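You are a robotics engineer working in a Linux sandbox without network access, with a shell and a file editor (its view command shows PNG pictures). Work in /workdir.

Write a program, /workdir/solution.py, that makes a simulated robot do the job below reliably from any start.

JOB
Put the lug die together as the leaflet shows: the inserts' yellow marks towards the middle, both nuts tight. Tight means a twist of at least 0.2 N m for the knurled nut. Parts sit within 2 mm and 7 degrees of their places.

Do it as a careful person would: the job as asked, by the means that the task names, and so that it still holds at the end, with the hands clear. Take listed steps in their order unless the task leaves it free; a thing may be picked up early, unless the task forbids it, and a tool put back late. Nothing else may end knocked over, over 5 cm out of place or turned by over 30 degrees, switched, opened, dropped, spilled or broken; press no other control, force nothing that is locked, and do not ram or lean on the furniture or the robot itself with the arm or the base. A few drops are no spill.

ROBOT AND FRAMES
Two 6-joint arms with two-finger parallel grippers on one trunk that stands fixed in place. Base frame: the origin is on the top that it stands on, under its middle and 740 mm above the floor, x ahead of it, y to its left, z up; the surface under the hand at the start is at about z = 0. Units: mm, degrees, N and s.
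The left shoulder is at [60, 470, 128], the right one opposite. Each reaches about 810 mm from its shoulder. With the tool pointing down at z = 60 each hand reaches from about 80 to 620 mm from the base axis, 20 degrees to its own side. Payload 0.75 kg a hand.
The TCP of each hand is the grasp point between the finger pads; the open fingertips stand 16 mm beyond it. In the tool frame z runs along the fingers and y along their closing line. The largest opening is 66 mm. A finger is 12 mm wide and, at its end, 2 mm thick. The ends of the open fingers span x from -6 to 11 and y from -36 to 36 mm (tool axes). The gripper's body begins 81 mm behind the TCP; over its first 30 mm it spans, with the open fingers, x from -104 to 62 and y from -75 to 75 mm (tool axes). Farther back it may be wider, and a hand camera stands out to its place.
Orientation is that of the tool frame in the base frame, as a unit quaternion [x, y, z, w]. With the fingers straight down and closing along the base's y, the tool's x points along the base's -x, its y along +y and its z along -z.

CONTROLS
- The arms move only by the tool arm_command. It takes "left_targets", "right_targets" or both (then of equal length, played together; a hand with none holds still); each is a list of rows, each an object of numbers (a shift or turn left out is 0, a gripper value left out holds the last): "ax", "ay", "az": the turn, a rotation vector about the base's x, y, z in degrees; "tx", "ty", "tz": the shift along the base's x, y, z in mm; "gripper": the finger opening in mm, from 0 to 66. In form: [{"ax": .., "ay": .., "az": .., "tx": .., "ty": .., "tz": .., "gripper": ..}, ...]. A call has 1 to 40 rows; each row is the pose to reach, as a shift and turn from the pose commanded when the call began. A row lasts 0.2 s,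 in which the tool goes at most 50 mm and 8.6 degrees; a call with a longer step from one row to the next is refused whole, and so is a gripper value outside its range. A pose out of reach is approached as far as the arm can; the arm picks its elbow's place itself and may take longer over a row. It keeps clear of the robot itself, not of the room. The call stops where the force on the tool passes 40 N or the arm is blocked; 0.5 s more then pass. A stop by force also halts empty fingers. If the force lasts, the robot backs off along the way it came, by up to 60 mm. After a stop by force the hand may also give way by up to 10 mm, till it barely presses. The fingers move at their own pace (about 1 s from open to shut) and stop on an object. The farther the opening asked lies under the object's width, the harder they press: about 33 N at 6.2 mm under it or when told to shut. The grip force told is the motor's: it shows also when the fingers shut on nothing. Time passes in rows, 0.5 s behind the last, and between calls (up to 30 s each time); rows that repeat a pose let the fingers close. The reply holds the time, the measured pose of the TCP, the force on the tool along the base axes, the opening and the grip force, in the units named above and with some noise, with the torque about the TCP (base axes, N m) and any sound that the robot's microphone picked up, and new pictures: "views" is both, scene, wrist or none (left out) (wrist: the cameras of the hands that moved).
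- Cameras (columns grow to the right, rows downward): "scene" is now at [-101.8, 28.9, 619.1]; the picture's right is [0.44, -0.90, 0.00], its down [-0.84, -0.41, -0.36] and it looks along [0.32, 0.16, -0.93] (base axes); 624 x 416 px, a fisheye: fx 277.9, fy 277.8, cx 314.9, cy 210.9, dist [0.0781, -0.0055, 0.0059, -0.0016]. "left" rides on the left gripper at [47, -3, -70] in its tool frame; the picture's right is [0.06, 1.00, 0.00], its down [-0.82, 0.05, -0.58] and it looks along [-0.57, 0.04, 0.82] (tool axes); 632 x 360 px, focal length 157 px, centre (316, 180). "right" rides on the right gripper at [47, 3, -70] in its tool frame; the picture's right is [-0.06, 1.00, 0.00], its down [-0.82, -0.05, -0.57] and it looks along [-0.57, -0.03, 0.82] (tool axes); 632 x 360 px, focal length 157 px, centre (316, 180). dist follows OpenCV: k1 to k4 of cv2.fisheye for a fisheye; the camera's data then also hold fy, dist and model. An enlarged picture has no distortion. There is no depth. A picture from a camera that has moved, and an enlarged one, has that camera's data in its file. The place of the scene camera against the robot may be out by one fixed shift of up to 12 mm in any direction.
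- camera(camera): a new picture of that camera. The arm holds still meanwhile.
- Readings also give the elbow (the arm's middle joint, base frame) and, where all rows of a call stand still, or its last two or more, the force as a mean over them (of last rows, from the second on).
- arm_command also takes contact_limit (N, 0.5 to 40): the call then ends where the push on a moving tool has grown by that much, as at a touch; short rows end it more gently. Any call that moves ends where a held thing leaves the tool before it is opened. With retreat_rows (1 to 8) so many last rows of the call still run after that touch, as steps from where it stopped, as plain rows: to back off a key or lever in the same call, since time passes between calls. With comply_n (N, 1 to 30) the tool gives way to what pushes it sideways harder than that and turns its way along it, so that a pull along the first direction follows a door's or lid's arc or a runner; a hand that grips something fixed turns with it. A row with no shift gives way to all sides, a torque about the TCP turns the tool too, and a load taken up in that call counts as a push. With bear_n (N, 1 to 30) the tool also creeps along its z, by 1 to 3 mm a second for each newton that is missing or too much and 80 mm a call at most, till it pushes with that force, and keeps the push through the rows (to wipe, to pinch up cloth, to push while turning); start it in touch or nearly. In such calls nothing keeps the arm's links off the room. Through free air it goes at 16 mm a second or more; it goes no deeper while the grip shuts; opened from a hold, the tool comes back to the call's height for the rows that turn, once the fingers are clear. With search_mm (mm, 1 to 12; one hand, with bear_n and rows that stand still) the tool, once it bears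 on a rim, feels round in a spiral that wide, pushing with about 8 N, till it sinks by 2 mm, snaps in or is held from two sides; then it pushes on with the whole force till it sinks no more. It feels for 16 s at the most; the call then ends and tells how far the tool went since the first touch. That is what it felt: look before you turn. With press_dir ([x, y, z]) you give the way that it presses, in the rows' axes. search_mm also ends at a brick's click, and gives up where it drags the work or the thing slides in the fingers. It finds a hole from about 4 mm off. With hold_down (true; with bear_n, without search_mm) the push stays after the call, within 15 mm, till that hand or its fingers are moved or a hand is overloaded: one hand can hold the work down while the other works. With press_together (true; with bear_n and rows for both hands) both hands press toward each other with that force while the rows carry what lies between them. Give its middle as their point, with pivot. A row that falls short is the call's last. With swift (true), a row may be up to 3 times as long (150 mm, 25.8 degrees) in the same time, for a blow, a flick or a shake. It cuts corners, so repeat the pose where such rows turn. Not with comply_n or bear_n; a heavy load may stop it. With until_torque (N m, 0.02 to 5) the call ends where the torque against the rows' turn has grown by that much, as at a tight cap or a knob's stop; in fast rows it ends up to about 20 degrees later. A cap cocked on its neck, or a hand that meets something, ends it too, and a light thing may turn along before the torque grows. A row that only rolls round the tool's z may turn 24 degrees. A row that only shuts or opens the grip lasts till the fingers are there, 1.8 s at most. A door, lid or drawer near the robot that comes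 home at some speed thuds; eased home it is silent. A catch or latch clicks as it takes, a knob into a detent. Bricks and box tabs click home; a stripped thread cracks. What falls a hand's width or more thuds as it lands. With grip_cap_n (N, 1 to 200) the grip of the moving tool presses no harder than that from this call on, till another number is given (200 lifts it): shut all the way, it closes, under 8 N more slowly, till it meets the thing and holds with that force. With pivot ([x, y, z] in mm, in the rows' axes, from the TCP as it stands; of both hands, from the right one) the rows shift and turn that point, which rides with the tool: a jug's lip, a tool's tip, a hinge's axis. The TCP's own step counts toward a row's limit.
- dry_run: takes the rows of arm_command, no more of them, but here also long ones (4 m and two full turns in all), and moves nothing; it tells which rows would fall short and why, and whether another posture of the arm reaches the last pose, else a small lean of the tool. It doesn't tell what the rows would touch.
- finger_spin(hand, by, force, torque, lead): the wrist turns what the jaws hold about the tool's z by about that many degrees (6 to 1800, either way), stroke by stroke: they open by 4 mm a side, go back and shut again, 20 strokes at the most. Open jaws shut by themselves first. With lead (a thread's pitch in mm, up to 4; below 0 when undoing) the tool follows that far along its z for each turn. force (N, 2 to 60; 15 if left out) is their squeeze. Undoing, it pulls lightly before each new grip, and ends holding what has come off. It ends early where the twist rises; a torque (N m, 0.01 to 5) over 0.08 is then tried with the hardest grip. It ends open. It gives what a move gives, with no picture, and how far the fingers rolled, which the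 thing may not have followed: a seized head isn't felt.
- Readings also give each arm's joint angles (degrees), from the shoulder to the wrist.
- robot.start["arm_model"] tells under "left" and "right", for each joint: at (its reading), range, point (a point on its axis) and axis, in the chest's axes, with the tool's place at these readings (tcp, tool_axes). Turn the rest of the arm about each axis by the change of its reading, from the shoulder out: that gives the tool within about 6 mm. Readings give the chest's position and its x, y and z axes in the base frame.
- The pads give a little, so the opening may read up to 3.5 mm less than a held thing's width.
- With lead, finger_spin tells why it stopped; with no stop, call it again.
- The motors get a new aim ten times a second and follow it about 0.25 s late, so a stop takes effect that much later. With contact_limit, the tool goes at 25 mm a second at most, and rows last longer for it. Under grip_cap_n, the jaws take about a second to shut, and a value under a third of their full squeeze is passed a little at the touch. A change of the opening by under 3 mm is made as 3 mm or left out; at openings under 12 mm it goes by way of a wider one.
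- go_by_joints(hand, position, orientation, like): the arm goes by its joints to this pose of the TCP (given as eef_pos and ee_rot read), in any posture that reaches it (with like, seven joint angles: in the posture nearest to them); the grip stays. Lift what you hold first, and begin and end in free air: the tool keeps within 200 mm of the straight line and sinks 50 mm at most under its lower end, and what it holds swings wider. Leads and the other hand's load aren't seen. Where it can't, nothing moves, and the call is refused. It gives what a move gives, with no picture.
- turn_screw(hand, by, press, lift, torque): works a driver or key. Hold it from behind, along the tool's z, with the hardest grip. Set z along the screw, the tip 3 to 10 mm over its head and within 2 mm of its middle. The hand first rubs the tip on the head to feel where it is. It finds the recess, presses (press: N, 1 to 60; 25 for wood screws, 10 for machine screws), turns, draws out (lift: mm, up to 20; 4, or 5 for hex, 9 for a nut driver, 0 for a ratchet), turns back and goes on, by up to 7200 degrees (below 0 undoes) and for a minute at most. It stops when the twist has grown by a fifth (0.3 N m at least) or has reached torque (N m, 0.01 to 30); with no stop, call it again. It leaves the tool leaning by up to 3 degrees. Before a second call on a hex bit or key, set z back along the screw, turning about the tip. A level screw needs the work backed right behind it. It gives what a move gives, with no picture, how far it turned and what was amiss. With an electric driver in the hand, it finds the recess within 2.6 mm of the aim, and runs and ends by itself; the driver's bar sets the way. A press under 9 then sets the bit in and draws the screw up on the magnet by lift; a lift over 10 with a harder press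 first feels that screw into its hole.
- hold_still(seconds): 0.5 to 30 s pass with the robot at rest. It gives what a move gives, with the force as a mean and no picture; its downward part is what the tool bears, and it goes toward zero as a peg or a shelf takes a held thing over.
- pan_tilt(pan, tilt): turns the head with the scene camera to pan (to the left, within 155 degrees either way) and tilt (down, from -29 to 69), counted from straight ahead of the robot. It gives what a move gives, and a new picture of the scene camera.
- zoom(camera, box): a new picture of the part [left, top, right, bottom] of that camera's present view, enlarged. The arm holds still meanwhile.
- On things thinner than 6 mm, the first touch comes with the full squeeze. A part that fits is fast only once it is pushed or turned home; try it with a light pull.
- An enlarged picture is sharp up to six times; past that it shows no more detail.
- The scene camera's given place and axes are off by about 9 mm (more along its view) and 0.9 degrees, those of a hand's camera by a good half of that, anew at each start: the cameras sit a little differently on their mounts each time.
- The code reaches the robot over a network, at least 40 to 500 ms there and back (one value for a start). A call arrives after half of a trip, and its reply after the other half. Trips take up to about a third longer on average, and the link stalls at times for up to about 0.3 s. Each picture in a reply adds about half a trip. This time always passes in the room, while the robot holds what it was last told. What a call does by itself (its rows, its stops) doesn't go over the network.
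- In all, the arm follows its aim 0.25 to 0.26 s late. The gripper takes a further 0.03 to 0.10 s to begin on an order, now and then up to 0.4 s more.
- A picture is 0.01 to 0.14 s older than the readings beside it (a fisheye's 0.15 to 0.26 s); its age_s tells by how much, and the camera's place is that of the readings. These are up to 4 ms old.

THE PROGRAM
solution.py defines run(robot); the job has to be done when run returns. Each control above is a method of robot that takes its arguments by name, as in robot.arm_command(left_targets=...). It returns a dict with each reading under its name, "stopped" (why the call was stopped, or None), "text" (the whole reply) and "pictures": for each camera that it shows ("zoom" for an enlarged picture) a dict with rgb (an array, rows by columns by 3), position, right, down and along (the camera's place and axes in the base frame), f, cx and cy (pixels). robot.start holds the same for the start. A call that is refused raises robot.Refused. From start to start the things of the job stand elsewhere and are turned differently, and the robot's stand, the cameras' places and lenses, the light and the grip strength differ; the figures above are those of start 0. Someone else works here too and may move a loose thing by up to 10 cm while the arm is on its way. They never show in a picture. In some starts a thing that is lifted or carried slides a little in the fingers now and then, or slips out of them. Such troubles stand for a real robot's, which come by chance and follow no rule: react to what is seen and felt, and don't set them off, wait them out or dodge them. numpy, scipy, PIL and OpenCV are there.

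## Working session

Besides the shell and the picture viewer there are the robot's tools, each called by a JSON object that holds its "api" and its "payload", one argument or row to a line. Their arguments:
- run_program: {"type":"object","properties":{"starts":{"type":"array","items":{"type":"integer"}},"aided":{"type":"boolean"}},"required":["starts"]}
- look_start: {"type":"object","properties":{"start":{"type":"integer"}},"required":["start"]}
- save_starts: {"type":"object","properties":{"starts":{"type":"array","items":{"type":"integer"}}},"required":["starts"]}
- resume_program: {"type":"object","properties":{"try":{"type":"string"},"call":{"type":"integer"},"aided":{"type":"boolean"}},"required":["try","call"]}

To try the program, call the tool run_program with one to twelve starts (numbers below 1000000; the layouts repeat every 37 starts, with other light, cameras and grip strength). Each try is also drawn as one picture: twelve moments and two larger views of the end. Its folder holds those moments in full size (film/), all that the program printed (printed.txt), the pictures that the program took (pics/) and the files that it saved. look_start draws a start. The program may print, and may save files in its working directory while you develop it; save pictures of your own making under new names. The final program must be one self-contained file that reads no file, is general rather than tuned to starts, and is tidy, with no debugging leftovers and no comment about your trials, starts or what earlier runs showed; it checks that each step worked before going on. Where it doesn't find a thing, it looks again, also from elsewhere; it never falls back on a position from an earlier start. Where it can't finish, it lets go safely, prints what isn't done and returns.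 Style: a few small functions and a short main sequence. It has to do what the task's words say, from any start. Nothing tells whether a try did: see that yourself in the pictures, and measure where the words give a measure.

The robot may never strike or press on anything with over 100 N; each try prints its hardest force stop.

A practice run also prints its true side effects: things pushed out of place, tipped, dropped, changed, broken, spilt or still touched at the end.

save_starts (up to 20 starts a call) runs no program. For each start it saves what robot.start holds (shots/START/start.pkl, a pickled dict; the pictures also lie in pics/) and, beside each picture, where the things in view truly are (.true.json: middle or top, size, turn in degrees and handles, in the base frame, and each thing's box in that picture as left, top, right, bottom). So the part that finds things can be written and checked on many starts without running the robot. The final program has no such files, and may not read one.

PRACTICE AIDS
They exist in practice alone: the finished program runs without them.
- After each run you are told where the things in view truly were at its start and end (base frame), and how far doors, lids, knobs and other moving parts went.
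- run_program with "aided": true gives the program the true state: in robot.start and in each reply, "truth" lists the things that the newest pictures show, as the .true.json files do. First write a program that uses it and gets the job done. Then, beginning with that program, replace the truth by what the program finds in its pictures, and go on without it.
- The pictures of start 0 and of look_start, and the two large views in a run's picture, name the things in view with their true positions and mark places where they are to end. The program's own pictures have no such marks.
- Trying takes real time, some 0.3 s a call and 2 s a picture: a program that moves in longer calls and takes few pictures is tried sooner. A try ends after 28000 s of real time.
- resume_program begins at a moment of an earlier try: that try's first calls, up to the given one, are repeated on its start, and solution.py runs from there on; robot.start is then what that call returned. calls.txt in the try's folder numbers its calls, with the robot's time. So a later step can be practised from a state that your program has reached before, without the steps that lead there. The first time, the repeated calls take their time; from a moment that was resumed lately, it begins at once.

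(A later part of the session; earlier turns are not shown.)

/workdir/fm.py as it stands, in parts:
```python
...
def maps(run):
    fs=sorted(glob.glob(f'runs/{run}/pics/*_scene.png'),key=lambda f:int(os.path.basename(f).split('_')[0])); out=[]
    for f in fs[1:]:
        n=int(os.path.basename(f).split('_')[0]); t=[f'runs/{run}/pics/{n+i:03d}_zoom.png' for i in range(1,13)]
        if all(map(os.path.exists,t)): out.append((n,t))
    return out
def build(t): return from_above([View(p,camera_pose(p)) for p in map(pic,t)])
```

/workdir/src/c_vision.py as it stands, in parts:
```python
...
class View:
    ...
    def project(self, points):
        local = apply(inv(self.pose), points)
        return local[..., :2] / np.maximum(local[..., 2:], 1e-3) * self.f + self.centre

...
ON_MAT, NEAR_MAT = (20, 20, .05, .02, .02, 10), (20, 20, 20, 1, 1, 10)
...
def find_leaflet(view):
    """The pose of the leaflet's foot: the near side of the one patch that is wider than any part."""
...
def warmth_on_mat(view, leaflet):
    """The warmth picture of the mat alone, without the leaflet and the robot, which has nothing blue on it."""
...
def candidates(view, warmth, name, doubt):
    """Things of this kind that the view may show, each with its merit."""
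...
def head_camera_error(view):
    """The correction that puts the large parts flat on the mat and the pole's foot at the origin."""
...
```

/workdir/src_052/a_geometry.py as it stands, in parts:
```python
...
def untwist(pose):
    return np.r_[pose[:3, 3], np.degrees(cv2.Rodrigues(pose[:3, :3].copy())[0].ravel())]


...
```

{"api": "run_program", "payload": {
  "starts": [323,330,316,317,296,300,307,309,312,325]
}}

```text
start 323: the program ran to its end; ended at 1996 s after 1289 calls; force stops 0; side effects: none; picture: runs/052_start323/film.png
truly, at the start (base frame, mm): die base middle [74.0, -160.0, 43.0], turned -71.0 degrees; spacer rail middle [122.0, 131.0, 17.0], turned 31.0 degrees; spacer rail middle [345.0, 46.0, 17.0], turned -167.0 degrees; ejector plate middle [322.0, 192.0, 5.0], turned -46.0 degrees; ejector pin middle [279.0, -223.0, 32.0], turned -107.0 degrees; ejector pin middle [269.0, -254.0, 32.0], turned -107.0 degrees; ejector pin middle [259.0, -286.0, 32.0], turned -107.0 degrees; ejector pin middle [249.0, -317.0, 32.0], turned -107.0 degrees; return spring middle [209.0, -64.0, 12.0], turned -121.0 degrees; return spring middle [125.0, -374.0, 12.0], turned 83.0 degrees; holder plate middle [364.0, 372.0, 7.0], turned 177.0 degrees; runner block middle [195.0, 201.0, 8.0], turned 79.0 degrees; cavity insert middle [256.0, -54.0, 8.0], turned -84.0 degrees; cavity insert middle [442.0, 142.0, 8.0], turned -137.0 degrees; core pin middle [240.0, -211.0, 17.0], turned -107.0 degrees; core pin middle [231.0, -242.0, 17.0], turned -107.0 degrees
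truly, at the end (base frame, mm): die base middle [73.0, -159.0, 43.0], turned -71.0 degrees; spacer rail middle [94.0, -218.0, 35.0], turned 109.0 degrees; spacer rail middle [53.0, -100.0, 35.0], turned 109.0 degrees; ejector plate middle [74.0, -159.0, 23.0], turned -71.0 degrees; ejector pin middle [53.0, -138.0, 47.0], turned -113.0 degrees; ejector pin middle [77.0, -130.0, 47.0], turned 157.0 degrees; ejector pin middle [70.0, -188.0, 47.0], turned -13.0 degrees; ejector pin middle [95.0, -180.0, 47.0], turned -102.0 degrees; holder plate middle [74.0, -159.0, 59.0], turned -71.0 degrees; runner block middle [73.0, -159.0, 67.0], turned 109.0 degrees; cavity insert middle [82.0, -184.0, 67.0], turned 109.0 degrees; cavity insert middle [65.0, -134.0, 67.0], turned -71.0 degrees; core pin middle [78.0, -186.0, 75.0], turned -86.0 degrees; core pin middle [69.0, -132.0, 75.0], turned -71.0 degrees; sprue cone middle [73.0, -160.0, 80.0], turned 82.0 degrees; knurled nut middle [94.0, -219.0, 79.0], turned 157.0 degrees
A nut is tight at 0.57 N m
A nut is tight at 0.39 N m

start 330: the program ran to its end; ended at 1925 s after 1258 calls; force stops 0; side effects: none; picture: runs/052_start330/film.png
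truly, at the start (base frame, mm): die base middle [259.0, -49.0, 43.0], turned -101.0 degrees; spacer rail middle [379.0, -156.0, 17.0], turned -146.0 degrees; spacer rail middle [412.0, 207.0, 17.0], turned 75.0 degrees; ejector plate middle [285.0, 213.0, 5.0], turned 104.0 degrees; ejector pin middle [217.0, -198.0, 32.0], turned -92.0 degrees; ejector pin middle [216.0, -231.0, 32.0], turned -92.0 degrees; ejector pin middle [215.0, -264.0, 32.0], turned -92.0 degrees; ejector pin middle [214.0, -297.0, 32.0], turned -92.0 degrees; return spring middle [188.0, -385.0, 12.0], turned -67.0 degrees; return spring middle [449.0, -200.0, 12.0], turned -26.0 degrees; holder plate middle [410.0, 55.0, 7.0], turned 101.0 degrees; runner block middle [210.0, 223.0, 8.0], turned -169.0 degrees; cavity insert middle [362.0, 380.0, 8.0], turned -23.0 degrees; cavity insert middle [87.0, 185.0, 8.0], turned 14.0 degrees; sprue cone middle [282.0, -304.0, 15.0], turned -49.0 degrees; washer middle [391.0, -234.0, 15.0], turned -84.0 degrees
truly, at the end (base frame, mm): die base middle [260.0, -47.0, 43.0], turned -101.0 degrees; spacer rail middle [247.0, -109.0, 35.0], turned -101.0 degrees; spacer rail middle [272.0, 15.0, 35.0], turned 79.0 degrees; ejector plate middle [260.0, -47.0, 23.0], turned -101.0 degrees; ejector pin middle [253.0, -19.0, 47.0], turned -117.0 degrees; ejector pin middle [279.0, -24.0, 47.0], turned 169.0 degrees; ejector pin middle [242.0, -71.0, 47.0], turned 141.0 degrees; ejector pin middle [268.0, -76.0, 47.0], turned -115.0 degrees; holder plate middle [260.0, -47.0, 59.0], turned 79.0 degrees; runner block middle [260.0, -48.0, 67.0], turned -101.0 degrees; cavity insert middle [255.0, -73.0, 67.0], turned 79.0 degrees; cavity insert middle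 [265.0, -21.0, 67.0], turned -101.0 degrees; core pin middle [269.0, -22.0, 75.0], turned -86.0 degrees; core pin middle [251.0, -72.0, 75.0], turned -86.0 degrees; sprue cone middle [260.0, -47.0, 80.0], turned -13.0 degrees; washer middle [248.0, -109.0, 67.0], turned -28.0 degrees
A nut is tight at 0.53 N m
A nut is tight at 0.43 N m

start 316: the program ran to its end; ended at 1412 s after 950 calls; force stops 0; side effects: none; picture: runs/052_start316/film.png
truly, at the start (base frame, mm): die base middle [111.0, 240.0, 43.0], turned -97.0 degrees; spacer rail middle [271.0, -147.0, 17.0], turned -20.0 degrees; spacer rail middle [475.0, 275.0, 17.0], turned -167.0 degrees; ejector plate middle [324.0, 381.0, 5.0], turned 50.0 degrees; return spring middle [364.0, -47.0, 12.0], turned 132.0 degrees; return spring middle [352.0, -114.0, 12.0], turned 76.0 degrees; holder plate middle [316.0, 230.0, 7.0], turned -1.0 degrees; runner block middle [262.0, 21.0, 8.0], turned 9.0 degrees; cavity insert middle [203.0, 29.0, 8.0], turned -139.0 degrees; cavity insert middle [409.0, 72.0, 8.0], turned 54.0 degrees; sprue cone middle [287.0, -83.0, 15.0], turned -149.0 degrees; washer middle [250.0, -247.0, 15.0], turned -117.0 degrees; washer middle [227.0, -292.0, 15.0], turned -117.0 degrees; knurled nut middle [336.0, -350.0, 11.0], turned 61.0 degrees; knurled nut middle [279.0, -34.0, 11.0], turned 90.0 degrees; washer rest middle [238.0, -269.0, 8.0], turned -117.0 degrees
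truly, at the end (base frame, mm): die base middle [121.0, 10.0, 43.0], turned -89.0 degrees; spacer rail middle [122.0, -53.0, 35.0], turned 91.0 degrees; spacer rail middle [121.0, 73.0, 35.0], turned 91.0 degrees; ejector plate middle [122.0, 10.0, 23.0], turned -89.0 degrees; return spring middle [121.0, 51.0, 40.0], turned 93.0 degrees; return spring middle [123.0, -30.0, 40.0], turned 99.0 degrees; holder plate middle [183.0, 12.0, 24.0], turned -90.0 degrees; runner block middle [262.0, 21.0, 8.0], turned 9.0 degrees; cavity insert middle [203.0, 29.0, 8.0], turned -139.0 degrees; cavity insert middle [409.0, 72.0, 8.0], turned 54.0 degrees; sprue cone middle [287.0, -83.0, 15.0], turned -149.0 degrees; washer middle [250.0, -247.0, 15.0], turned -117.0 degrees; washer middle [227.0, -292.0, 15.0], turned -117.0 degrees; knurled nut middle [336.0, -350.0, 11.0], turned 61.0 degrees; knurled nut middle [279.0, -34.0, 11.0], turned 90.0 degrees; washer rest middle [238.0, -269.0, 8.0], turned -117.0 degrees
Trying again: the rail is not where it was
Trying again: the left arm was stopped: stopped in row 19 (left hand): the held thing left the tool; the commanded pose is now the measured one
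Trying again: the holder plate is out of reach
Trying again: the holder plate is out of reach
Trying again: the holder plate is out of reach
Trying again: the holder plate is out of reach
Trying again: the holder plate is out of reach
Stopped: the holder plate is out of reach. Not done: put in the holder plate; put in the runner block; put in the insert; put in the insert; put in the sprue cone; put in the core pin; put in the core pin; put in the washer; put in the washer; put in the nut; put in the nut; tighten the nut; tighten the nut

start 317: the program ran to its end; ended at 1924 s after 1255 calls; force stops 0; side effects: none; picture: runs/052_start317/film.png
truly, at the start (base frame, mm): die base middle [215.0, 17.0, 43.0], turned -96.0 degrees; spacer rail middle [208.0, 166.0, 17.0], turned -176.0 degrees; spacer rail middle [231.0, 412.0, 17.0], turned 140.0 degrees; ejector plate middle [329.0, 252.0, 5.0], turned -49.0 degrees; return spring middle [356.0, -33.0, 12.0], turned 107.0 degrees; holder plate middle [431.0, -55.0, 7.0], turned 96.0 degrees; runner block middle [113.0, 255.0, 8.0], turned -132.0 degrees; cavity insert middle [374.0, 396.0, 8.0], turned 44.0 degrees; cavity insert middle [481.0, 264.0, 8.0], turned -111.0 degrees; sprue cone middle [316.0, -193.0, 15.0], turned -154.0 degrees; washer middle [245.0, -245.0, 15.0], turned -68.0 degrees; washer middle [264.0, -291.0, 15.0], turned -68.0 degrees; knurled nut middle [347.0, -77.0, 11.0], turned -161.0 degrees; knurled nut middle [179.0, -112.0, 11.0], turned -98.0 degrees; washer rest middle [254.0, -268.0, 8.0], turned -68.0 degrees; pin stand middle [159.0, -224.0, 7.0], turned -93.0 degrees
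truly, at the end (base frame, mm): die base middle [215.0, 17.0, 43.0], turned -96.0 degrees; spacer rail middle [221.0, 80.0, 35.0], turned 83.0 degrees; spacer rail middle [208.0, -46.0, 35.0], turned -96.0 degrees; ejector plate middle [215.0, 17.0, 23.0], turned -96.0 degrees; ejector pin middle [205.0, 45.0, 47.0], turned 55.0 degrees; ejector pin middle [230.0, 42.0, 47.0], turned 143.0 degrees; ejector pin middle [199.0, -8.0, 47.0], turned -21.0 degrees; ejector pin middle [225.0, -11.0, 47.0], turned -122.0 degrees; return spring middle [210.0, -23.0, 40.0], turned 138.0 degrees; holder plate middle [215.0, 17.0, 59.0], turned 84.0 degrees; runner block middle [215.0, 17.0, 67.0], turned 84.0 degrees; cavity insert middle [213.0, -9.0, 67.0], turned 84.0 degrees; cavity insert middle [218.0, 43.0, 67.0], turned -96.0 degrees; core pin middle [223.0, 42.0, 75.0], turned -156.0 degrees; core pin middle [208.0, -9.0, 75.0], turned -96.0 degrees; sprue cone middle [216.0, 17.0, 80.0], turned -128.0 degrees
Trying again: the right arm was stopped: stopped in row 6 (right hand): the held thing left the tool; the commanded pose is now the measured one
A nut is tight at 0.47 N m
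A nut is tight at 0.45 N m

start 296: the program ran to its end; ended at 1800 s after 1170 calls; force stops 0; side effects: none; picture: runs/052_start296/film.png
truly, at the start (base frame, mm): die base middle [222.0, -64.0, 43.0], turned 106.0 degrees; spacer rail middle [396.0, 303.0, 17.0], turned 27.0 degrees; spacer rail middle [105.0, 20.0, 17.0], turned -118.0 degrees; ejector plate middle [270.0, 154.0, 5.0], turned 155.0 degrees; return spring middle [316.0, -186.0, 12.0], turned 5.0 degrees; holder plate middle [402.0, -90.0, 7.0], turned 112.0 degrees; runner block middle [26.0, 202.0, 8.0], turned 173.0 degrees; cavity insert middle [211.0, 307.0, 8.0], turned -34.0 degrees; cavity insert middle [290.0, 274.0, 8.0], turned -6.0 degrees; washer middle [366.0, -280.0, 15.0], turned -105.0 degrees; washer middle [353.0, -328.0, 15.0], turned -105.0 degrees; knurled nut middle [404.0, 179.0, 11.0], turned 163.0 degrees; knurled nut middle [496.0, -317.0, 11.0], turned -17.0 degrees; pin stand middle [236.0, -256.0, 7.0], turned -92.0 degrees; washer rest middle [360.0, -304.0, 8.0], turned -105.0 degrees
truly, at the end (base frame, mm): die base middle [222.0, -63.0, 43.0], turned 106.0 degrees; spacer rail middle [204.0, -3.0, 35.0], turned -74.0 degrees; spacer rail middle [239.0, -124.0, 35.0], turned -74.0 degrees; ejector plate middle [222.0, -64.0, 23.0], turned 106.0 degrees; ejector pin middle [202.0, -42.0, 47.0], turned -89.0 degrees; ejector pin middle [227.0, -34.0, 47.0], turned -165.0 degrees; ejector pin middle [242.0, -86.0, 47.0], turned -89.0 degrees; holder plate middle [222.0, -63.0, 59.0], turned -74.0 degrees; runner block middle [222.0, -64.0, 67.0], turned -74.0 degrees; cavity insert middle [214.0, -38.0, 67.0], turned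 -74.0 degrees; cavity insert middle [229.0, -88.0, 67.0], turned 106.0 degrees; core pin middle [219.0, -36.0, 75.0], turned -74.0 degrees; core pin middle [225.0, -89.0, 75.0], turned -58.0 degrees; sprue cone middle [222.0, -64.0, 80.0], turned -149.0 degrees; washer middle [239.0, -124.0, 67.0], turned -38.0 degrees; washer middle [204.0, -3.0, 67.0], turned -32.0 degrees
A nut is tight at 0.30 N m
A nut is tight at 0.48 N m

start 300: the program ran to its end; ended at 2026 s after 1379 calls; force stops 0; side effects: none; picture: runs/052_start300/film.png
truly, at the start (base frame, mm): die base middle [220.0, 13.0, 43.0], turned -81.0 degrees; spacer rail middle [306.0, 216.0, 17.0], turned 59.0 degrees; spacer rail middle [248.0, 359.0, 17.0], turned -153.0 degrees; ejector plate middle [349.0, 81.0, 5.0], turned 171.0 degrees; ejector pin middle [166.0, -231.0, 32.0], turned -73.0 degrees; ejector pin middle [176.0, -263.0, 32.0], turned -73.0 degrees; ejector pin middle [186.0, -294.0, 32.0], turned -73.0 degrees; ejector pin middle [196.0, -326.0, 32.0], turned -73.0 degrees; return spring middle [281.0, -136.0, 12.0], turned -18.0 degrees; return spring middle [520.0, -245.0, 12.0], turned -20.0 degrees; holder plate middle [413.0, 386.0, 7.0], turned 22.0 degrees; runner block middle [228.0, 270.0, 8.0], turned 119.0 degrees; cavity insert middle [178.0, 166.0, 8.0], turned -68.0 degrees; cavity insert middle [542.0, 289.0, 8.0], turned 141.0 degrees; sprue cone middle [309.0, -82.0, 15.0], turned 121.0 degrees; washer middle [298.0, -238.0, 15.0], turned -103.0 degrees
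truly, at the end (base frame, mm): die base middle [220.0, 13.0, 43.0], turned -81.0 degrees; spacer rail middle [210.0, 75.0, 35.0], turned 99.0 degrees; spacer rail middle [230.0, -49.0, 35.0], turned -81.0 degrees; ejector plate middle [220.0, 13.0, 23.0], turned 99.0 degrees; ejector pin middle [203.0, 38.0, 47.0], turned 21.0 degrees; ejector pin middle [229.0, 42.0, 47.0], turned 54.0 degrees; ejector pin middle [211.0, -15.0, 47.0], turned -6.0 degrees; ejector pin middle [237.0, -11.0, 47.0], turned -81.0 degrees; return spring middle [213.0, 54.0, 40.0], turned -10.0 degrees; holder plate middle [220.0, 14.0, 59.0], turned -81.0 degrees; runner block middle [220.0, 14.0, 67.0], turned 99.0 degrees; cavity insert middle [215.0, 40.0, 67.0], turned -80.0 degrees; cavity insert middle [224.0, -12.0, 67.0], turned 99.0 degrees; core pin middle [220.0, -13.0, 75.0], turned -81.0 degrees; core pin middle [219.0, 41.0, 75.0], turned 39.0 degrees; sprue cone middle [220.0, 15.0, 80.0], turned 115.0 degrees
Trying again: the left arm was stopped: stopped in row 6 (left hand): the held thing left the tool; the commanded pose is now the measured one
A nut is tight at 0.47 N m
A nut is tight at 0.54 N m

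start 307: the program ran to its end; ended at 1863 s after 1213 calls; force stops 0; side effects: none; picture: runs/052_start307/film.png
truly, at the start (base frame, mm): die base middle [244.0, 35.0, 43.0], turned -98.0 degrees; spacer rail middle [434.0, 254.0, 17.0], turned -170.0 degrees; spacer rail middle [211.0, 293.0, 17.0], turned -23.0 degrees; ejector plate middle [344.0, 248.0, 5.0], turned -63.0 degrees; ejector pin middle [279.0, -215.0, 32.0], turned -89.0 degrees; ejector pin middle [280.0, -248.0, 32.0], turned -89.0 degrees; ejector pin middle [280.0, -281.0, 32.0], turned -89.0 degrees; ejector pin middle [280.0, -314.0, 32.0], turned -89.0 degrees; return spring middle [93.0, -281.0, 12.0], turned -102.0 degrees; return spring middle [363.0, -169.0, 12.0], turned 178.0 degrees; holder plate middle [404.0, -49.0, 7.0], turned -65.0 degrees; runner block middle [514.0, 324.0, 8.0], turned 13.0 degrees; cavity insert middle [191.0, 173.0, 8.0], turned 125.0 degrees; cavity insert middle [259.0, -123.0, 8.0], turned 146.0 degrees; core pin middle [239.0, -216.0, 17.0], turned -89.0 degrees; core pin middle [240.0, -249.0, 17.0], turned -89.0 degrees
truly, at the end (base frame, mm): die base middle [244.0, 35.0, 43.0], turned -98.0 degrees; spacer rail middle [253.0, 97.0, 35.0], turned 82.0 degrees; spacer rail middle [236.0, -27.0, 35.0], turned 82.0 degrees; ejector plate middle [244.0, 35.0, 23.0], turned -97.0 degrees; ejector pin middle [235.0, 64.0, 47.0], turned -22.0 degrees; ejector pin middle [228.0, 10.0, 47.0], turned 175.0 degrees; ejector pin middle [261.0, 60.0, 47.0], turned -113.0 degrees; ejector pin middle [254.0, 7.0, 47.0], turned -93.0 degrees; return spring middle [239.0, -6.0, 40.0], turned -145.0 degrees; holder plate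 middle [244.0, 36.0, 59.0], turned -98.0 degrees; runner block middle [244.0, 35.0, 67.0], turned -98.0 degrees; cavity insert middle [240.0, 9.0, 67.0], turned 82.0 degrees; cavity insert middle [248.0, 62.0, 67.0], turned -98.0 degrees; core pin middle [236.0, 9.0, 75.0], turned -22.0 degrees; core pin middle [252.0, 62.0, 75.0], turned -143.0 degrees; sprue cone middle [244.0, 35.0, 80.0], turned -124.0 degrees
Trying again: the ejector plate is not where it was
A nut is tight at 0.51 N m
A nut is tight at 0.48 N m

start 309: the program ran to its end; ended at 1455 s after 1050 calls; force stops 0; side effects: none; picture: runs/052_start309/film.png
truly, at the start (base frame, mm): die base middle [232.0, -27.0, 43.0], turned -79.0 degrees; spacer rail middle [260.0, 186.0, 17.0], turned 112.0 degrees; spacer rail middle [213.0, 414.0, 17.0], turned 177.0 degrees; ejector plate middle [365.0, 236.0, 5.0], turned -7.0 degrees; return spring middle [192.0, 104.0, 12.0], turned -139.0 degrees; holder plate middle [387.0, 39.0, 7.0], turned 2.0 degrees; runner block middle [67.0, 119.0, 8.0], turned 169.0 degrees; cavity insert middle [169.0, 324.0, 8.0], turned 94.0 degrees; cavity insert middle [444.0, 355.0, 8.0], turned 133.0 degrees; sprue cone middle [323.0, -176.0, 15.0], turned 58.0 degrees; washer middle [346.0, -247.0, 15.0], turned -116.0 degrees; washer middle [324.0, -292.0, 15.0], turned -116.0 degrees; knurled nut middle [445.0, -183.0, 11.0], turned -129.0 degrees; knurled nut middle [291.0, -365.0, 11.0], turned -44.0 degrees; die leaflet middle [584.0, 15.0, 133.0], turned -90.0 degrees; washer rest middle [335.0, -269.0, 8.0], turned -116.0 degrees
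truly, at the end (base frame, mm): die base middle [232.0, -27.0, 43.0], turned -79.0 degrees; spacer rail middle [220.0, 35.0, 35.0], turned 100.0 degrees; spacer rail middle [243.0, -88.0, 35.0], turned -79.0 degrees; ejector plate middle [232.0, -27.0, 23.0], turned -79.0 degrees; ejector pin middle [250.0, -50.0, 47.0], turned -94.0 degrees; return spring middle [254.0, 125.0, 6.0], turned -72.0 degrees; holder plate middle [387.0, 39.0, 7.0], turned 2.0 degrees; runner block middle [67.0, 119.0, 8.0], turned 169.0 degrees; cavity insert middle [169.0, 324.0, 8.0], turned 94.0 degrees; cavity insert middle [444.0, 355.0, 8.0], turned 133.0 degrees; sprue cone middle [323.0, -176.0, 15.0], turned 58.0 degrees; washer middle [346.0, -247.0, 15.0], turned -116.0 degrees; washer middle [324.0, -292.0, 15.0], turned -116.0 degrees; knurled nut middle [445.0, -183.0, 11.0], turned -129.0 degrees; knurled nut middle [291.0, -365.0, 11.0], turned -44.0 degrees; washer rest middle [335.0, -269.0, 8.0], turned -116.0 degrees
Trying again: the spring is not where it was
Trying again: the spring is not where it was
Trying again: the spring is not where it was
Trying again: the spring is not where it was
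Trying again: the spring is not where it was
Trying again: the spring is not where it was
Trying again: the spring is not where it was
Trying again: the spring is not where it was
Trying again: the spring was not gripped
Trying again: the spring is not where it was
Trying again: the spring is not where it was
Trying again: the spring is not where it was
Stopped: the spring is not where it was. Not done: put in the spring; put in the holder plate; put in the runner block; put in the insert; put in the insert; put in the sprue cone; put in the core pin; put in the core pin; put in the washer; put in the washer; put in the nut; put in the nut; tighten the nut; tighten the nut

start 312: the program ran to its end; ended at 1976 s after 1243 calls; force stops 0; side effects: none; picture: runs/052_start312/film.png
truly, at the start (base frame, mm): die base middle [256.0, 0.0, 43.0], turned -90.0 degrees; spacer rail middle [377.0, 180.0, 17.0], turned -141.0 degrees; spacer rail middle [336.0, 288.0, 17.0], turned -166.0 degrees; ejector plate middle [350.0, 62.0, 5.0], turned 94.0 degrees; ejector pin middle [153.0, -136.0, 32.0], turned -104.0 degrees; ejector pin middle [146.0, -168.0, 32.0], turned -104.0 degrees; return spring middle [377.0, -177.0, 12.0], turned 104.0 degrees; return spring middle [248.0, 143.0, 12.0], turned -143.0 degrees; holder plate middle [426.0, -19.0, 7.0], turned 91.0 degrees; runner block middle [218.0, 279.0, 8.0], turned -114.0 degrees; cavity insert middle [176.0, 12.0, 8.0], turned -19.0 degrees; cavity insert middle [159.0, 347.0, 8.0], turned -163.0 degrees; sprue cone middle [365.0, -118.0, 15.0], turned -57.0 degrees; washer middle [354.0, -271.0, 15.0], turned -68.0 degrees; washer middle [373.0, -317.0, 15.0], turned -68.0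 degrees; knurled nut middle [210.0, -362.0, 11.0], turned 106.0 degrees
truly, at the end (base frame, mm): die base middle [256.0, 0.0, 43.0], turned -90.0 degrees; spacer rail middle [255.0, -63.0, 35.0], turned -90.0 degrees; spacer rail middle [256.0, 63.0, 35.0], turned 89.0 degrees; ejector plate middle [256.0, 0.0, 23.0], turned 90.0 degrees; ejector pin middle [243.0, 27.0, 47.0], turned -126.0 degrees; ejector pin middle [268.0, 26.0, 47.0], turned 105.0 degrees; ejector pin middle [243.0, -26.0, 47.0], turned -45.0 degrees; ejector pin middle [268.0, -26.0, 47.0], turned -151.0 degrees; return spring middle [255.0, -40.0, 40.0], turned -18.0 degrees; return spring middle [256.0, 40.0, 40.0], turned 9.0 degrees; holder plate middle [255.0, 1.0, 59.0], turned 90.0 degrees; runner block middle [255.0, 1.0, 67.0], turned -90.0 degrees; cavity insert middle [256.0, -25.0, 67.0], turned 90.0 degrees; cavity insert middle [255.0, 27.0, 67.0], turned -90.0 degrees; core pin middle [259.0, 27.0, 75.0], turned -61.0 degrees; core pin middle [251.0, -25.0, 75.0], turned -120.0 degrees
A nut is tight at 0.39 N m
A nut is tight at 0.38 N m

start 325: the program ran to its end; ended at 1812 s after 1234 calls; force stops 0; side effects: none; picture: runs/052_start325/film.png
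truly, at the start (base frame, mm): die base middle [224.0, -7.0, 43.0], turned -126.0 degrees; spacer rail middle [336.0, 370.0, 17.0], turned -61.0 degrees; spacer rail middle [415.0, 366.0, 17.0], turned -24.0 degrees; ejector plate middle [300.0, 182.0, 5.0], turned 82.0 degrees; ejector pin middle [219.0, -178.0, 32.0], turned -84.0 degrees; ejector pin middle [222.0, -211.0, 32.0], turned -84.0 degrees; ejector pin middle [226.0, -243.0, 32.0], turned -84.0 degrees; return spring middle [355.0, -242.0, 12.0], turned 57.0 degrees; return spring middle [319.0, -398.0, 12.0], turned -41.0 degrees; holder plate middle [376.0, -56.0, 7.0], turned -96.0 degrees; runner block middle [119.0, 188.0, 8.0], turned 63.0 degrees; cavity insert middle [186.0, 152.0, 8.0], turned 54.0 degrees; cavity insert middle [436.0, 101.0, 8.0], turned 27.0 degrees; washer middle [298.0, -209.0, 15.0], turned -82.0 degrees; washer middle [306.0, -259.0, 15.0], turned -82.0 degrees; knurled nut middle [472.0, -287.0, 11.0], turned -84.0 degrees
truly, at the end (base frame, mm): die base middle [224.0, -7.0, 43.0], turned -126.0 degrees; spacer rail middle [187.0, -58.0, 35.0], turned 53.0 degrees; spacer rail middle [261.0, 44.0, 35.0], turned -126.0 degrees; ejector plate middle [224.0, -7.0, 23.0], turned 53.0 degrees; ejector pin middle [229.0, 22.0, 47.0], turned 55.0 degrees; ejector pin middle [198.0, -20.0, 47.0], turned -50.0 degrees; ejector pin middle [219.0, -36.0, 47.0], turned -142.0 degrees; holder plate middle [224.0, -7.0, 59.0], turned 54.0 degrees; runner block middle [224.0, -7.0, 67.0], turned -127.0 degrees; cavity insert middle [208.0, -28.0, 67.0], turned 53.0 degrees; cavity insert middle [240.0, 14.0, 67.0], turned -127.0 degrees; core pin middle [205.0, -25.0, 75.0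], turned -96.0 degrees; sprue cone middle [224.0, -7.0, 80.0], turned 25.0 degrees; knurled nut middle [261.0, 44.0, 79.0], turned -38.0 degrees; knurled nut middle [187.0, -58.0, 79.0], turned -141.0 degrees; washer rest middle [300.0, -238.0, 8.0], turned -82.0 degrees
Trying again: the left arm was stopped: stopped in row 6 (left hand): the held thing left the tool; the commanded pose is now the measured one
A nut is tight at 0.48 N m
A nut is tight at 0.39 N m
```

```bash
cd /workdir; ls runs/052_start309 runs/052_start309/film; ls runs/052_start309/pics | wc -l; ls runs/052_start309/pics | grep -v json | tr '\n' ' ' | cut -c1-3000
```

```text
runs/052_start309:
calls.txt
film
film.png
pics
printed.txt
solution.py

runs/052_start309/film:
00_0s.png
01_79s.png
02_177s.png
03_344s.png
04_669s.png
05_814s.png
06_879s.png
07_1017s.png
08_1228s.png
09_1324s.png
10_1378s.png
11_1455s.png
870
000_left.png 000_right.png 000_scene.png 009_scene.png 010_zoom.png 011_zoom.png 012_zoom.png 013_zoom.png 014_zoom.png 015_zoom.png 016_zoom.png 017_zoom.png 018_zoom.png 019_zoom.png 020_zoom.png 021_zoom.png 027_zoom.png 033_zoom.png 039_zoom.png 045_zoom.png 051_zoom.png 057_zoom.png 064_zoom.png 070_zoom.png 080_zoom.png 086_zoom.png 091_zoom.png 097_zoom.png 1000_zoom.png 1001_zoom.png 1002_zoom.png 1003_zoom.png 1004_zoom.png 1005_zoom.png 1006_zoom.png 1007_zoom.png 1008_scene.png 1009_zoom.png 1010_zoom.png 1011_zoom.png 1012_zoom.png 1013_zoom.png 1014_zoom.png 1015_zoom.png 1016_zoom.png 1017_zoom.png 1018_zoom.png 1019_zoom.png 1020_zoom.png 1021_scene.png 1022_zoom.png 1023_zoom.png 1024_zoom.png 1025_zoom.png 1026_zoom.png 1027_zoom.png 1028_zoom.png 1029_zoom.png 1030_zoom.png 1031_zoom.png 1032_zoom.png 1033_zoom.png 1037_zoom.png 1038_zoom.png 103_zoom.png 1044_scene.png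 1045_zoom.png 1046_zoom.png 1047_zoom.png 1048_zoom.png 1049_zoom.png 1050_zoom.png 1051_zoom.png 1052_zoom.png 1053_zoom.png 1054_zoom.png 1055_zoom.png 1056_zoom.png 1061_zoom.png 1062_zoom.png 1069_scene.png 1070_zoom.png 1071_zoom.png 1072_zoom.png 1073_zoom.png 1074_zoom.png 1075_zoom.png 1076_zoom.png 1077_zoom.png 1078_zoom.png 1079_zoom.png 1080_zoom.png 1081_zoom.png 1082_scene.png 1083_zoom.png 1084_zoom.png 1085_zoom.png 1086_zoom.png 1087_zoom.png 1088_zoom.png 1089_zoom.png 1090_zoom.png 1091_zoom.png 1092_zoom.png 1093_zoom.png 1094_zoom.png 1098_zoom.png 1099_zoom.png 109_zoom.png 115_zoom.png 121_zoom.png 131_zoom.png 149_zoom.png 150_zoom.png 198_zoom.png 202_zoom.png 245_zoom.png 262_zoom.png 263_zoom.png 301_zoom.png 309_zoom.png 326_zoom.png 327_zoom.png 371_zoom.png 379_zoom.png 396_zoom.png 397_zoom.png 416_zoom.png 420_zoom.png 438_zoom.png 439_zoom.png 460_zoom.png 464_zoom.png 482_zoom.png 483_zoom.png 501_zoom.png 505_zoom.png 524_zoom.png 525_zoom.png 540_zoom.png 548_zoom.png 549_zoom.png 555_scene.png 556_zoom.png 557_zoom.png 558_zoom.png 559_zoom.png 560_zoom.png 561_zoom.png 562_zoom.png 563_zoom.png 564_zoom.png 565_zoom.png 566_zoom.png 567_zoom.png 568_scene.png 569_zoom.png 570_zoom.png 571_zoom.png 572_zoom.png 573_zoom.png 574_zoom.png 575_zoom.png 576_zoom.png 577_zoom.png 578_zoom.png 579_zoom.png 580_zoom.png 581_scene.png 582_zoom.png 583_zoom.png 584_zoom.png 585_zoom.png 586_zoom.png 587_zoom.png 588_zoom.png 589_zoom.png 590_zoom.png 591_zoom.png 592_zoom.png 593_zoom.png 597_zoom.png 598_zoom.png 604_scene.png 605_zoom.png 606_zoom.png 607_zoom.png 608_zoom.png 609_zoom.png 610_zoom.png 611_zoom.png 612_zoom.png 613_zoom.png 614_zoom.png 615_zoom.png 616_zoom.png 617_scene.png 618_zoom.png 619_zoom.png 620_zoom.png 621_zoom.png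 622_zoom.png 623_zoom.png 624_zoom.png 625_zoom.png 626_zoom.png 627_zoom.png 628_zoom.png 629_zoom.png 633_zoom.png 634_zoom.png 640_scene.png 641_zoom.png 642_zoom.png 643_zoom.png 644_zoom.png 645_zoom.png 646_zoom.png 647_zoom.png 648_zoom.png 649_zoom.png 650_zoom.png 651_zoom.png 652_zoom
```

View /workdir/runs/052_start316/film.png

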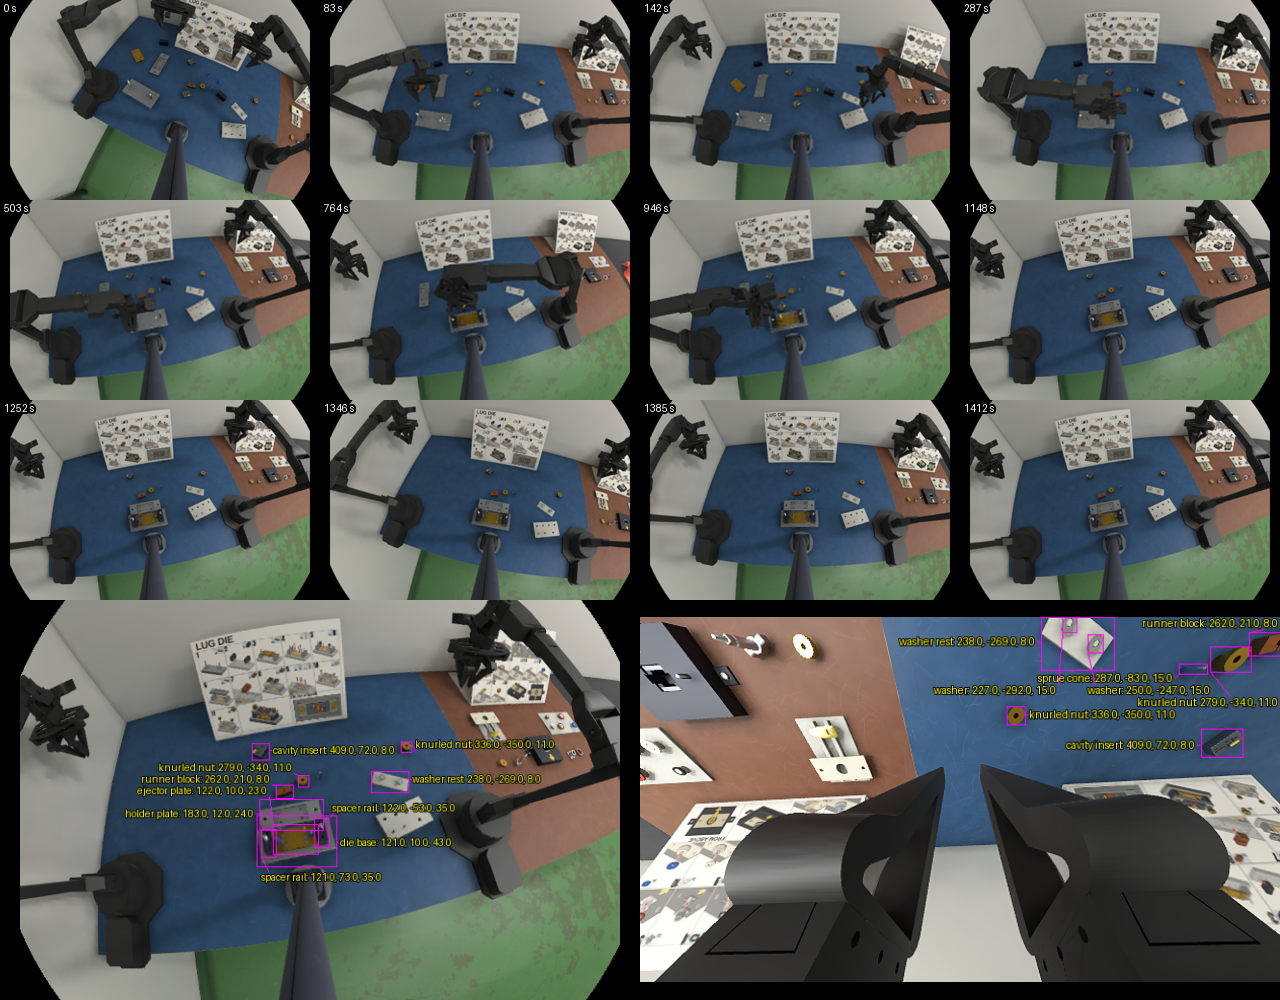

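View /workdir/runs/052_start309/film.png

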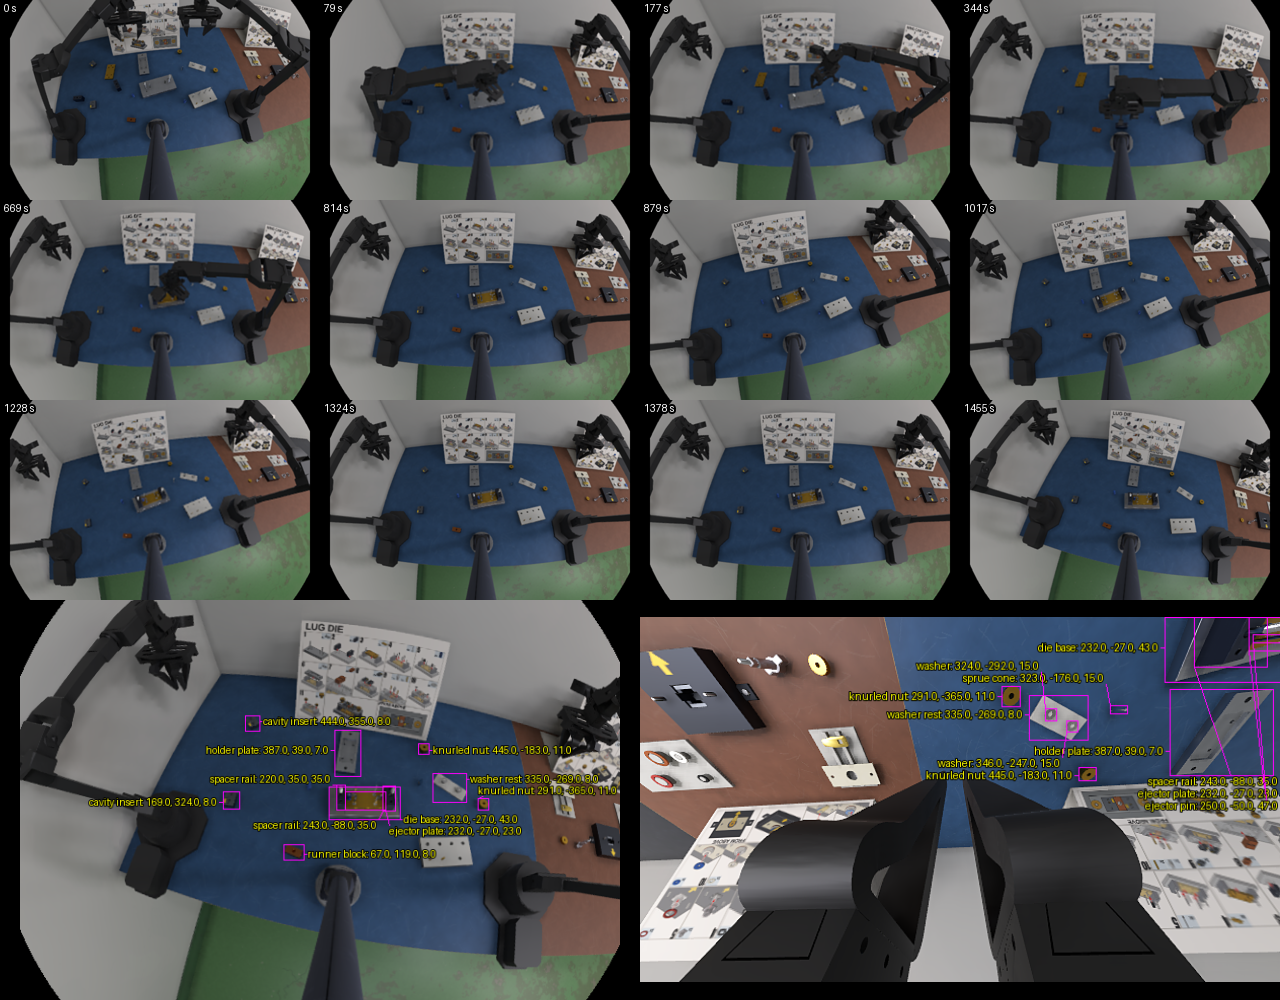

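```bash
cd /workdir && cat mont.py; cat fm.py; ls runs/052_start316/pics | grep zoom.png | sort -n | tr '\n' ' ' | sed 's/_zoom.png//g' | tr ' ' '\n' | awk 'NR>1 && $1!=p+1{printf "%s ",$1} {p=$1}'; echo; ls runs/052_start316/pics | grep scene.png | sort -n | tr '\n' ' '; python3 - <<'E'
import cv2,numpy as np
ims=[cv2.resize(cv2.imread(f'/workdir/runs/052_start309/pics/{n}_zoom.png'),(474,270)) for n in (540,548,549,597,598,633,634,1037,1038)]
cv2.imwrite('/workdir/v.png',np.vstack([np.hstack(ims[i:i+3]) for i in (0,3,6)]))
E
```

```text
import sys, cv2, numpy as np
def mont(files, out, cols=2, scale=1.0):
    ims=[cv2.imread(f) if isinstance(f,str) else f for f in files]
    ims=[cv2.resize(i,None,fx=scale,fy=scale,interpolation=cv2.INTER_AREA if scale<1 else cv2.INTER_CUBIC) for i in ims]
    h=max(i.shape[0] for i in ims); w=max(i.shape[1] for i in ims)
    rows=(len(ims)+cols-1)//cols
    M=np.zeros((rows*h,cols*w,3),np.uint8)
    for k,i in enumerate(ims):
        r,c=divmod(k,cols); M[r*h:r*h+i.shape[0],c*w:c*w+i.shape[1]]=i
    cv2.imwrite(out,M)
if __name__=='__main__':
    mont(sys.argv[4:],sys.argv[1],int(sys.argv[2]),float(sys.argv[3]))
from off import *
import json
def pic(f):
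    j=json.load(open(f[:-3]+'json')); j['rgb']=cv2.imread(f)[...,::-1].copy(); return j
def maps(run):
    fs=sorted(glob.glob(f'runs/{run}/pics/*_scene.png'),key=lambda f:int(os.path.basename(f).split('_')[0])); out=[]
    for f in fs[1:]:
        n=int(os.path.basename(f).split('_')[0]); t=[f'runs/{run}/pics/{n+i:03d}_zoom.png' for i in range(1,13)]
        if all(map(os.path.exists,t)): out.append((n,t))
    return out
def build(t): return from_above([View(p,camera_pose(p)) for p in map(pic,t)])
028 034 040 048 054 060 066 072 084 091 097 102 108 114 120 126 135 156 161 182 187 208 218 243 249 258 271 284 299 315 353 360 377 416 423 441 465 472 490 510 514 532 550 554 572 593 598 614 635 642 658 674 678 682 686 690 695 699 706 710 727 744 751 773 786 799 812 825 838 851 864 877 890 903 916 929 942 955 968 981 994 
000_scene.png 009_scene.png 257_scene.png 270_scene.png 283_scene.png 772_scene.png 785_scene.png 798_scene.png 811_scene.png 824_scene.png 837_scene.png 850_scene.png 863_scene.png 876_scene.png 889_scene.png 902_scene.png 915_scene.png 928_scene.png 941_scene.png 954_scene.png 967_scene.png 980_scene.png 993_scene.png 
```

View /workdir/v.png

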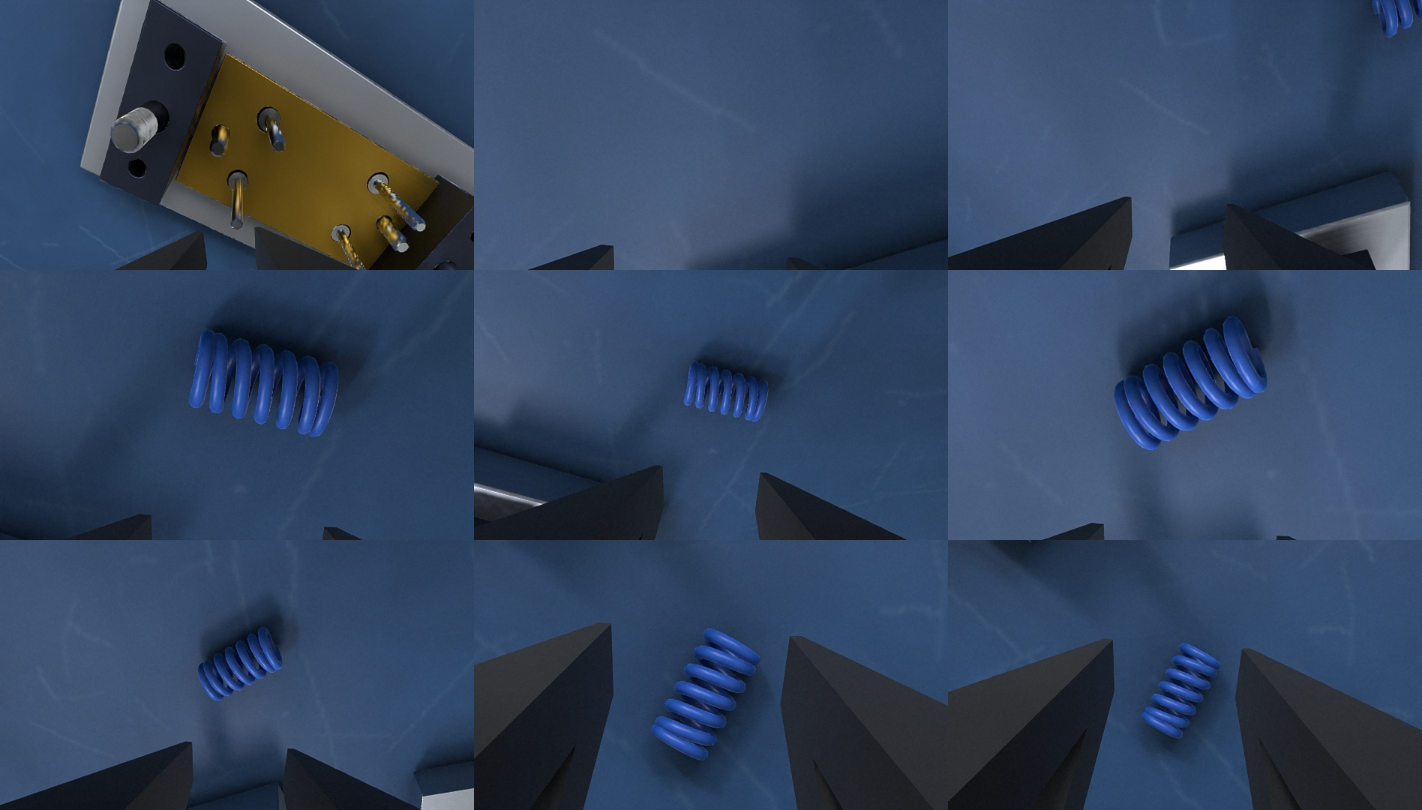

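```bash
cd /workdir && grep -n "" runs/052_start316/calls.txt | sed -n '712,768p' | cut -c1-110 | awk '{$1=""; print}' | paste - - - | cut -c1-200; cat runs/052_start316/pics/751_zoom.json | cut -c1-400; cat > a14.py <<'E'
from fm import *
M=maps('052_start316'); v=build(M[0][1]); e=head_camera_error(v); v.pose=e@v.pose; leaf=find_leaflet(v)
v=build(M[4][1]); print(M[4][0]); v.pose=e@v.pose
u,w=v.project((160,10,0)).astype(int); a=v.rgb[w-170:w+130,u-200:u+200,::-1]
w_=warmth_on_mat(v,leaf)
for d in (ON_MAT,NEAR_MAT): print([(round(float(m),2),untwist(t.pose)) for m,t in candidates(v,w_,'holder plate',d)])
cv2.imwrite('v.png',np.hstack([cv2.resize(a,None,fx=2,fy=2,interpolation=cv2.INTER_CUBIC),cv2.resize(cv2.imread('runs/052_start316/pics/751_zoom.png'),(1053,600))]))
E
python3 a14.py
```

```text
 1111.7 s arm_command	 1113.6 s arm_command	 1114.8 s arm_command
 1120.7 s arm_command	 1122.0 s arm_command	 1123.3 s pan_tilt
 1123.5 s zoom	 1123.7 s zoom	 1123.9 s zoom
 1124.2 s zoom	 1124.4 s zoom	 1124.6 s zoom
 1124.8 s zoom	 1125.1 s zoom	 1125.3 s zoom
 1125.5 s zoom	 1125.7 s zoom	 1125.9 s zoom
 1135.6 s pan_tilt	 1135.8 s zoom	 1136.0 s zoom
 1136.2 s zoom	 1136.4 s zoom	 1136.7 s zoom
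 1136.9 s zoom	 1137.1 s zoom	 1137.3 s zoom
 1137.5 s zoom	 1137.7 s zoom	 1137.9 s zoom
 1138.2 s zoom	 1147.7 s pan_tilt	 1147.9 s zoom
 1148.1 s zoom	 1148.3 s zoom	 1148.6 s zoom
 1148.8 s zoom	 1149.0 s zoom	 1149.3 s zoom
 1149.5 s zoom	 1149.7 s zoom	 1149.9 s zoom
 1150.1 s zoom	 1150.3 s zoom	 1174.9 s pan_tilt
 1175.2 s zoom	 1175.4 s zoom	 1175.7 s zoom
 1175.9 s zoom	 1176.1 s zoom	 1176.3 s zoom
 1176.5 s zoom	 1176.7 s zoom	 1177.0 s zoom
 1177.2 s zoom	 1177.4 s zoom	 1177.6 s zoom
{"position": [272.1, 225.2, 119.1], "right": [-0.0055, 0.9999, 0.0083], "down": [0.8047, -0.0005, 0.5938], "along": [0.5938, 0.01, -0.8046], "f": 246.7, "cx": 291.6, "cy": 283.0, "age_s": 0.038}
772
[]
[(1.56, array([183.3 ,  10.34,  18.35,   0.  ,   0.  ,  89.89]))]
```

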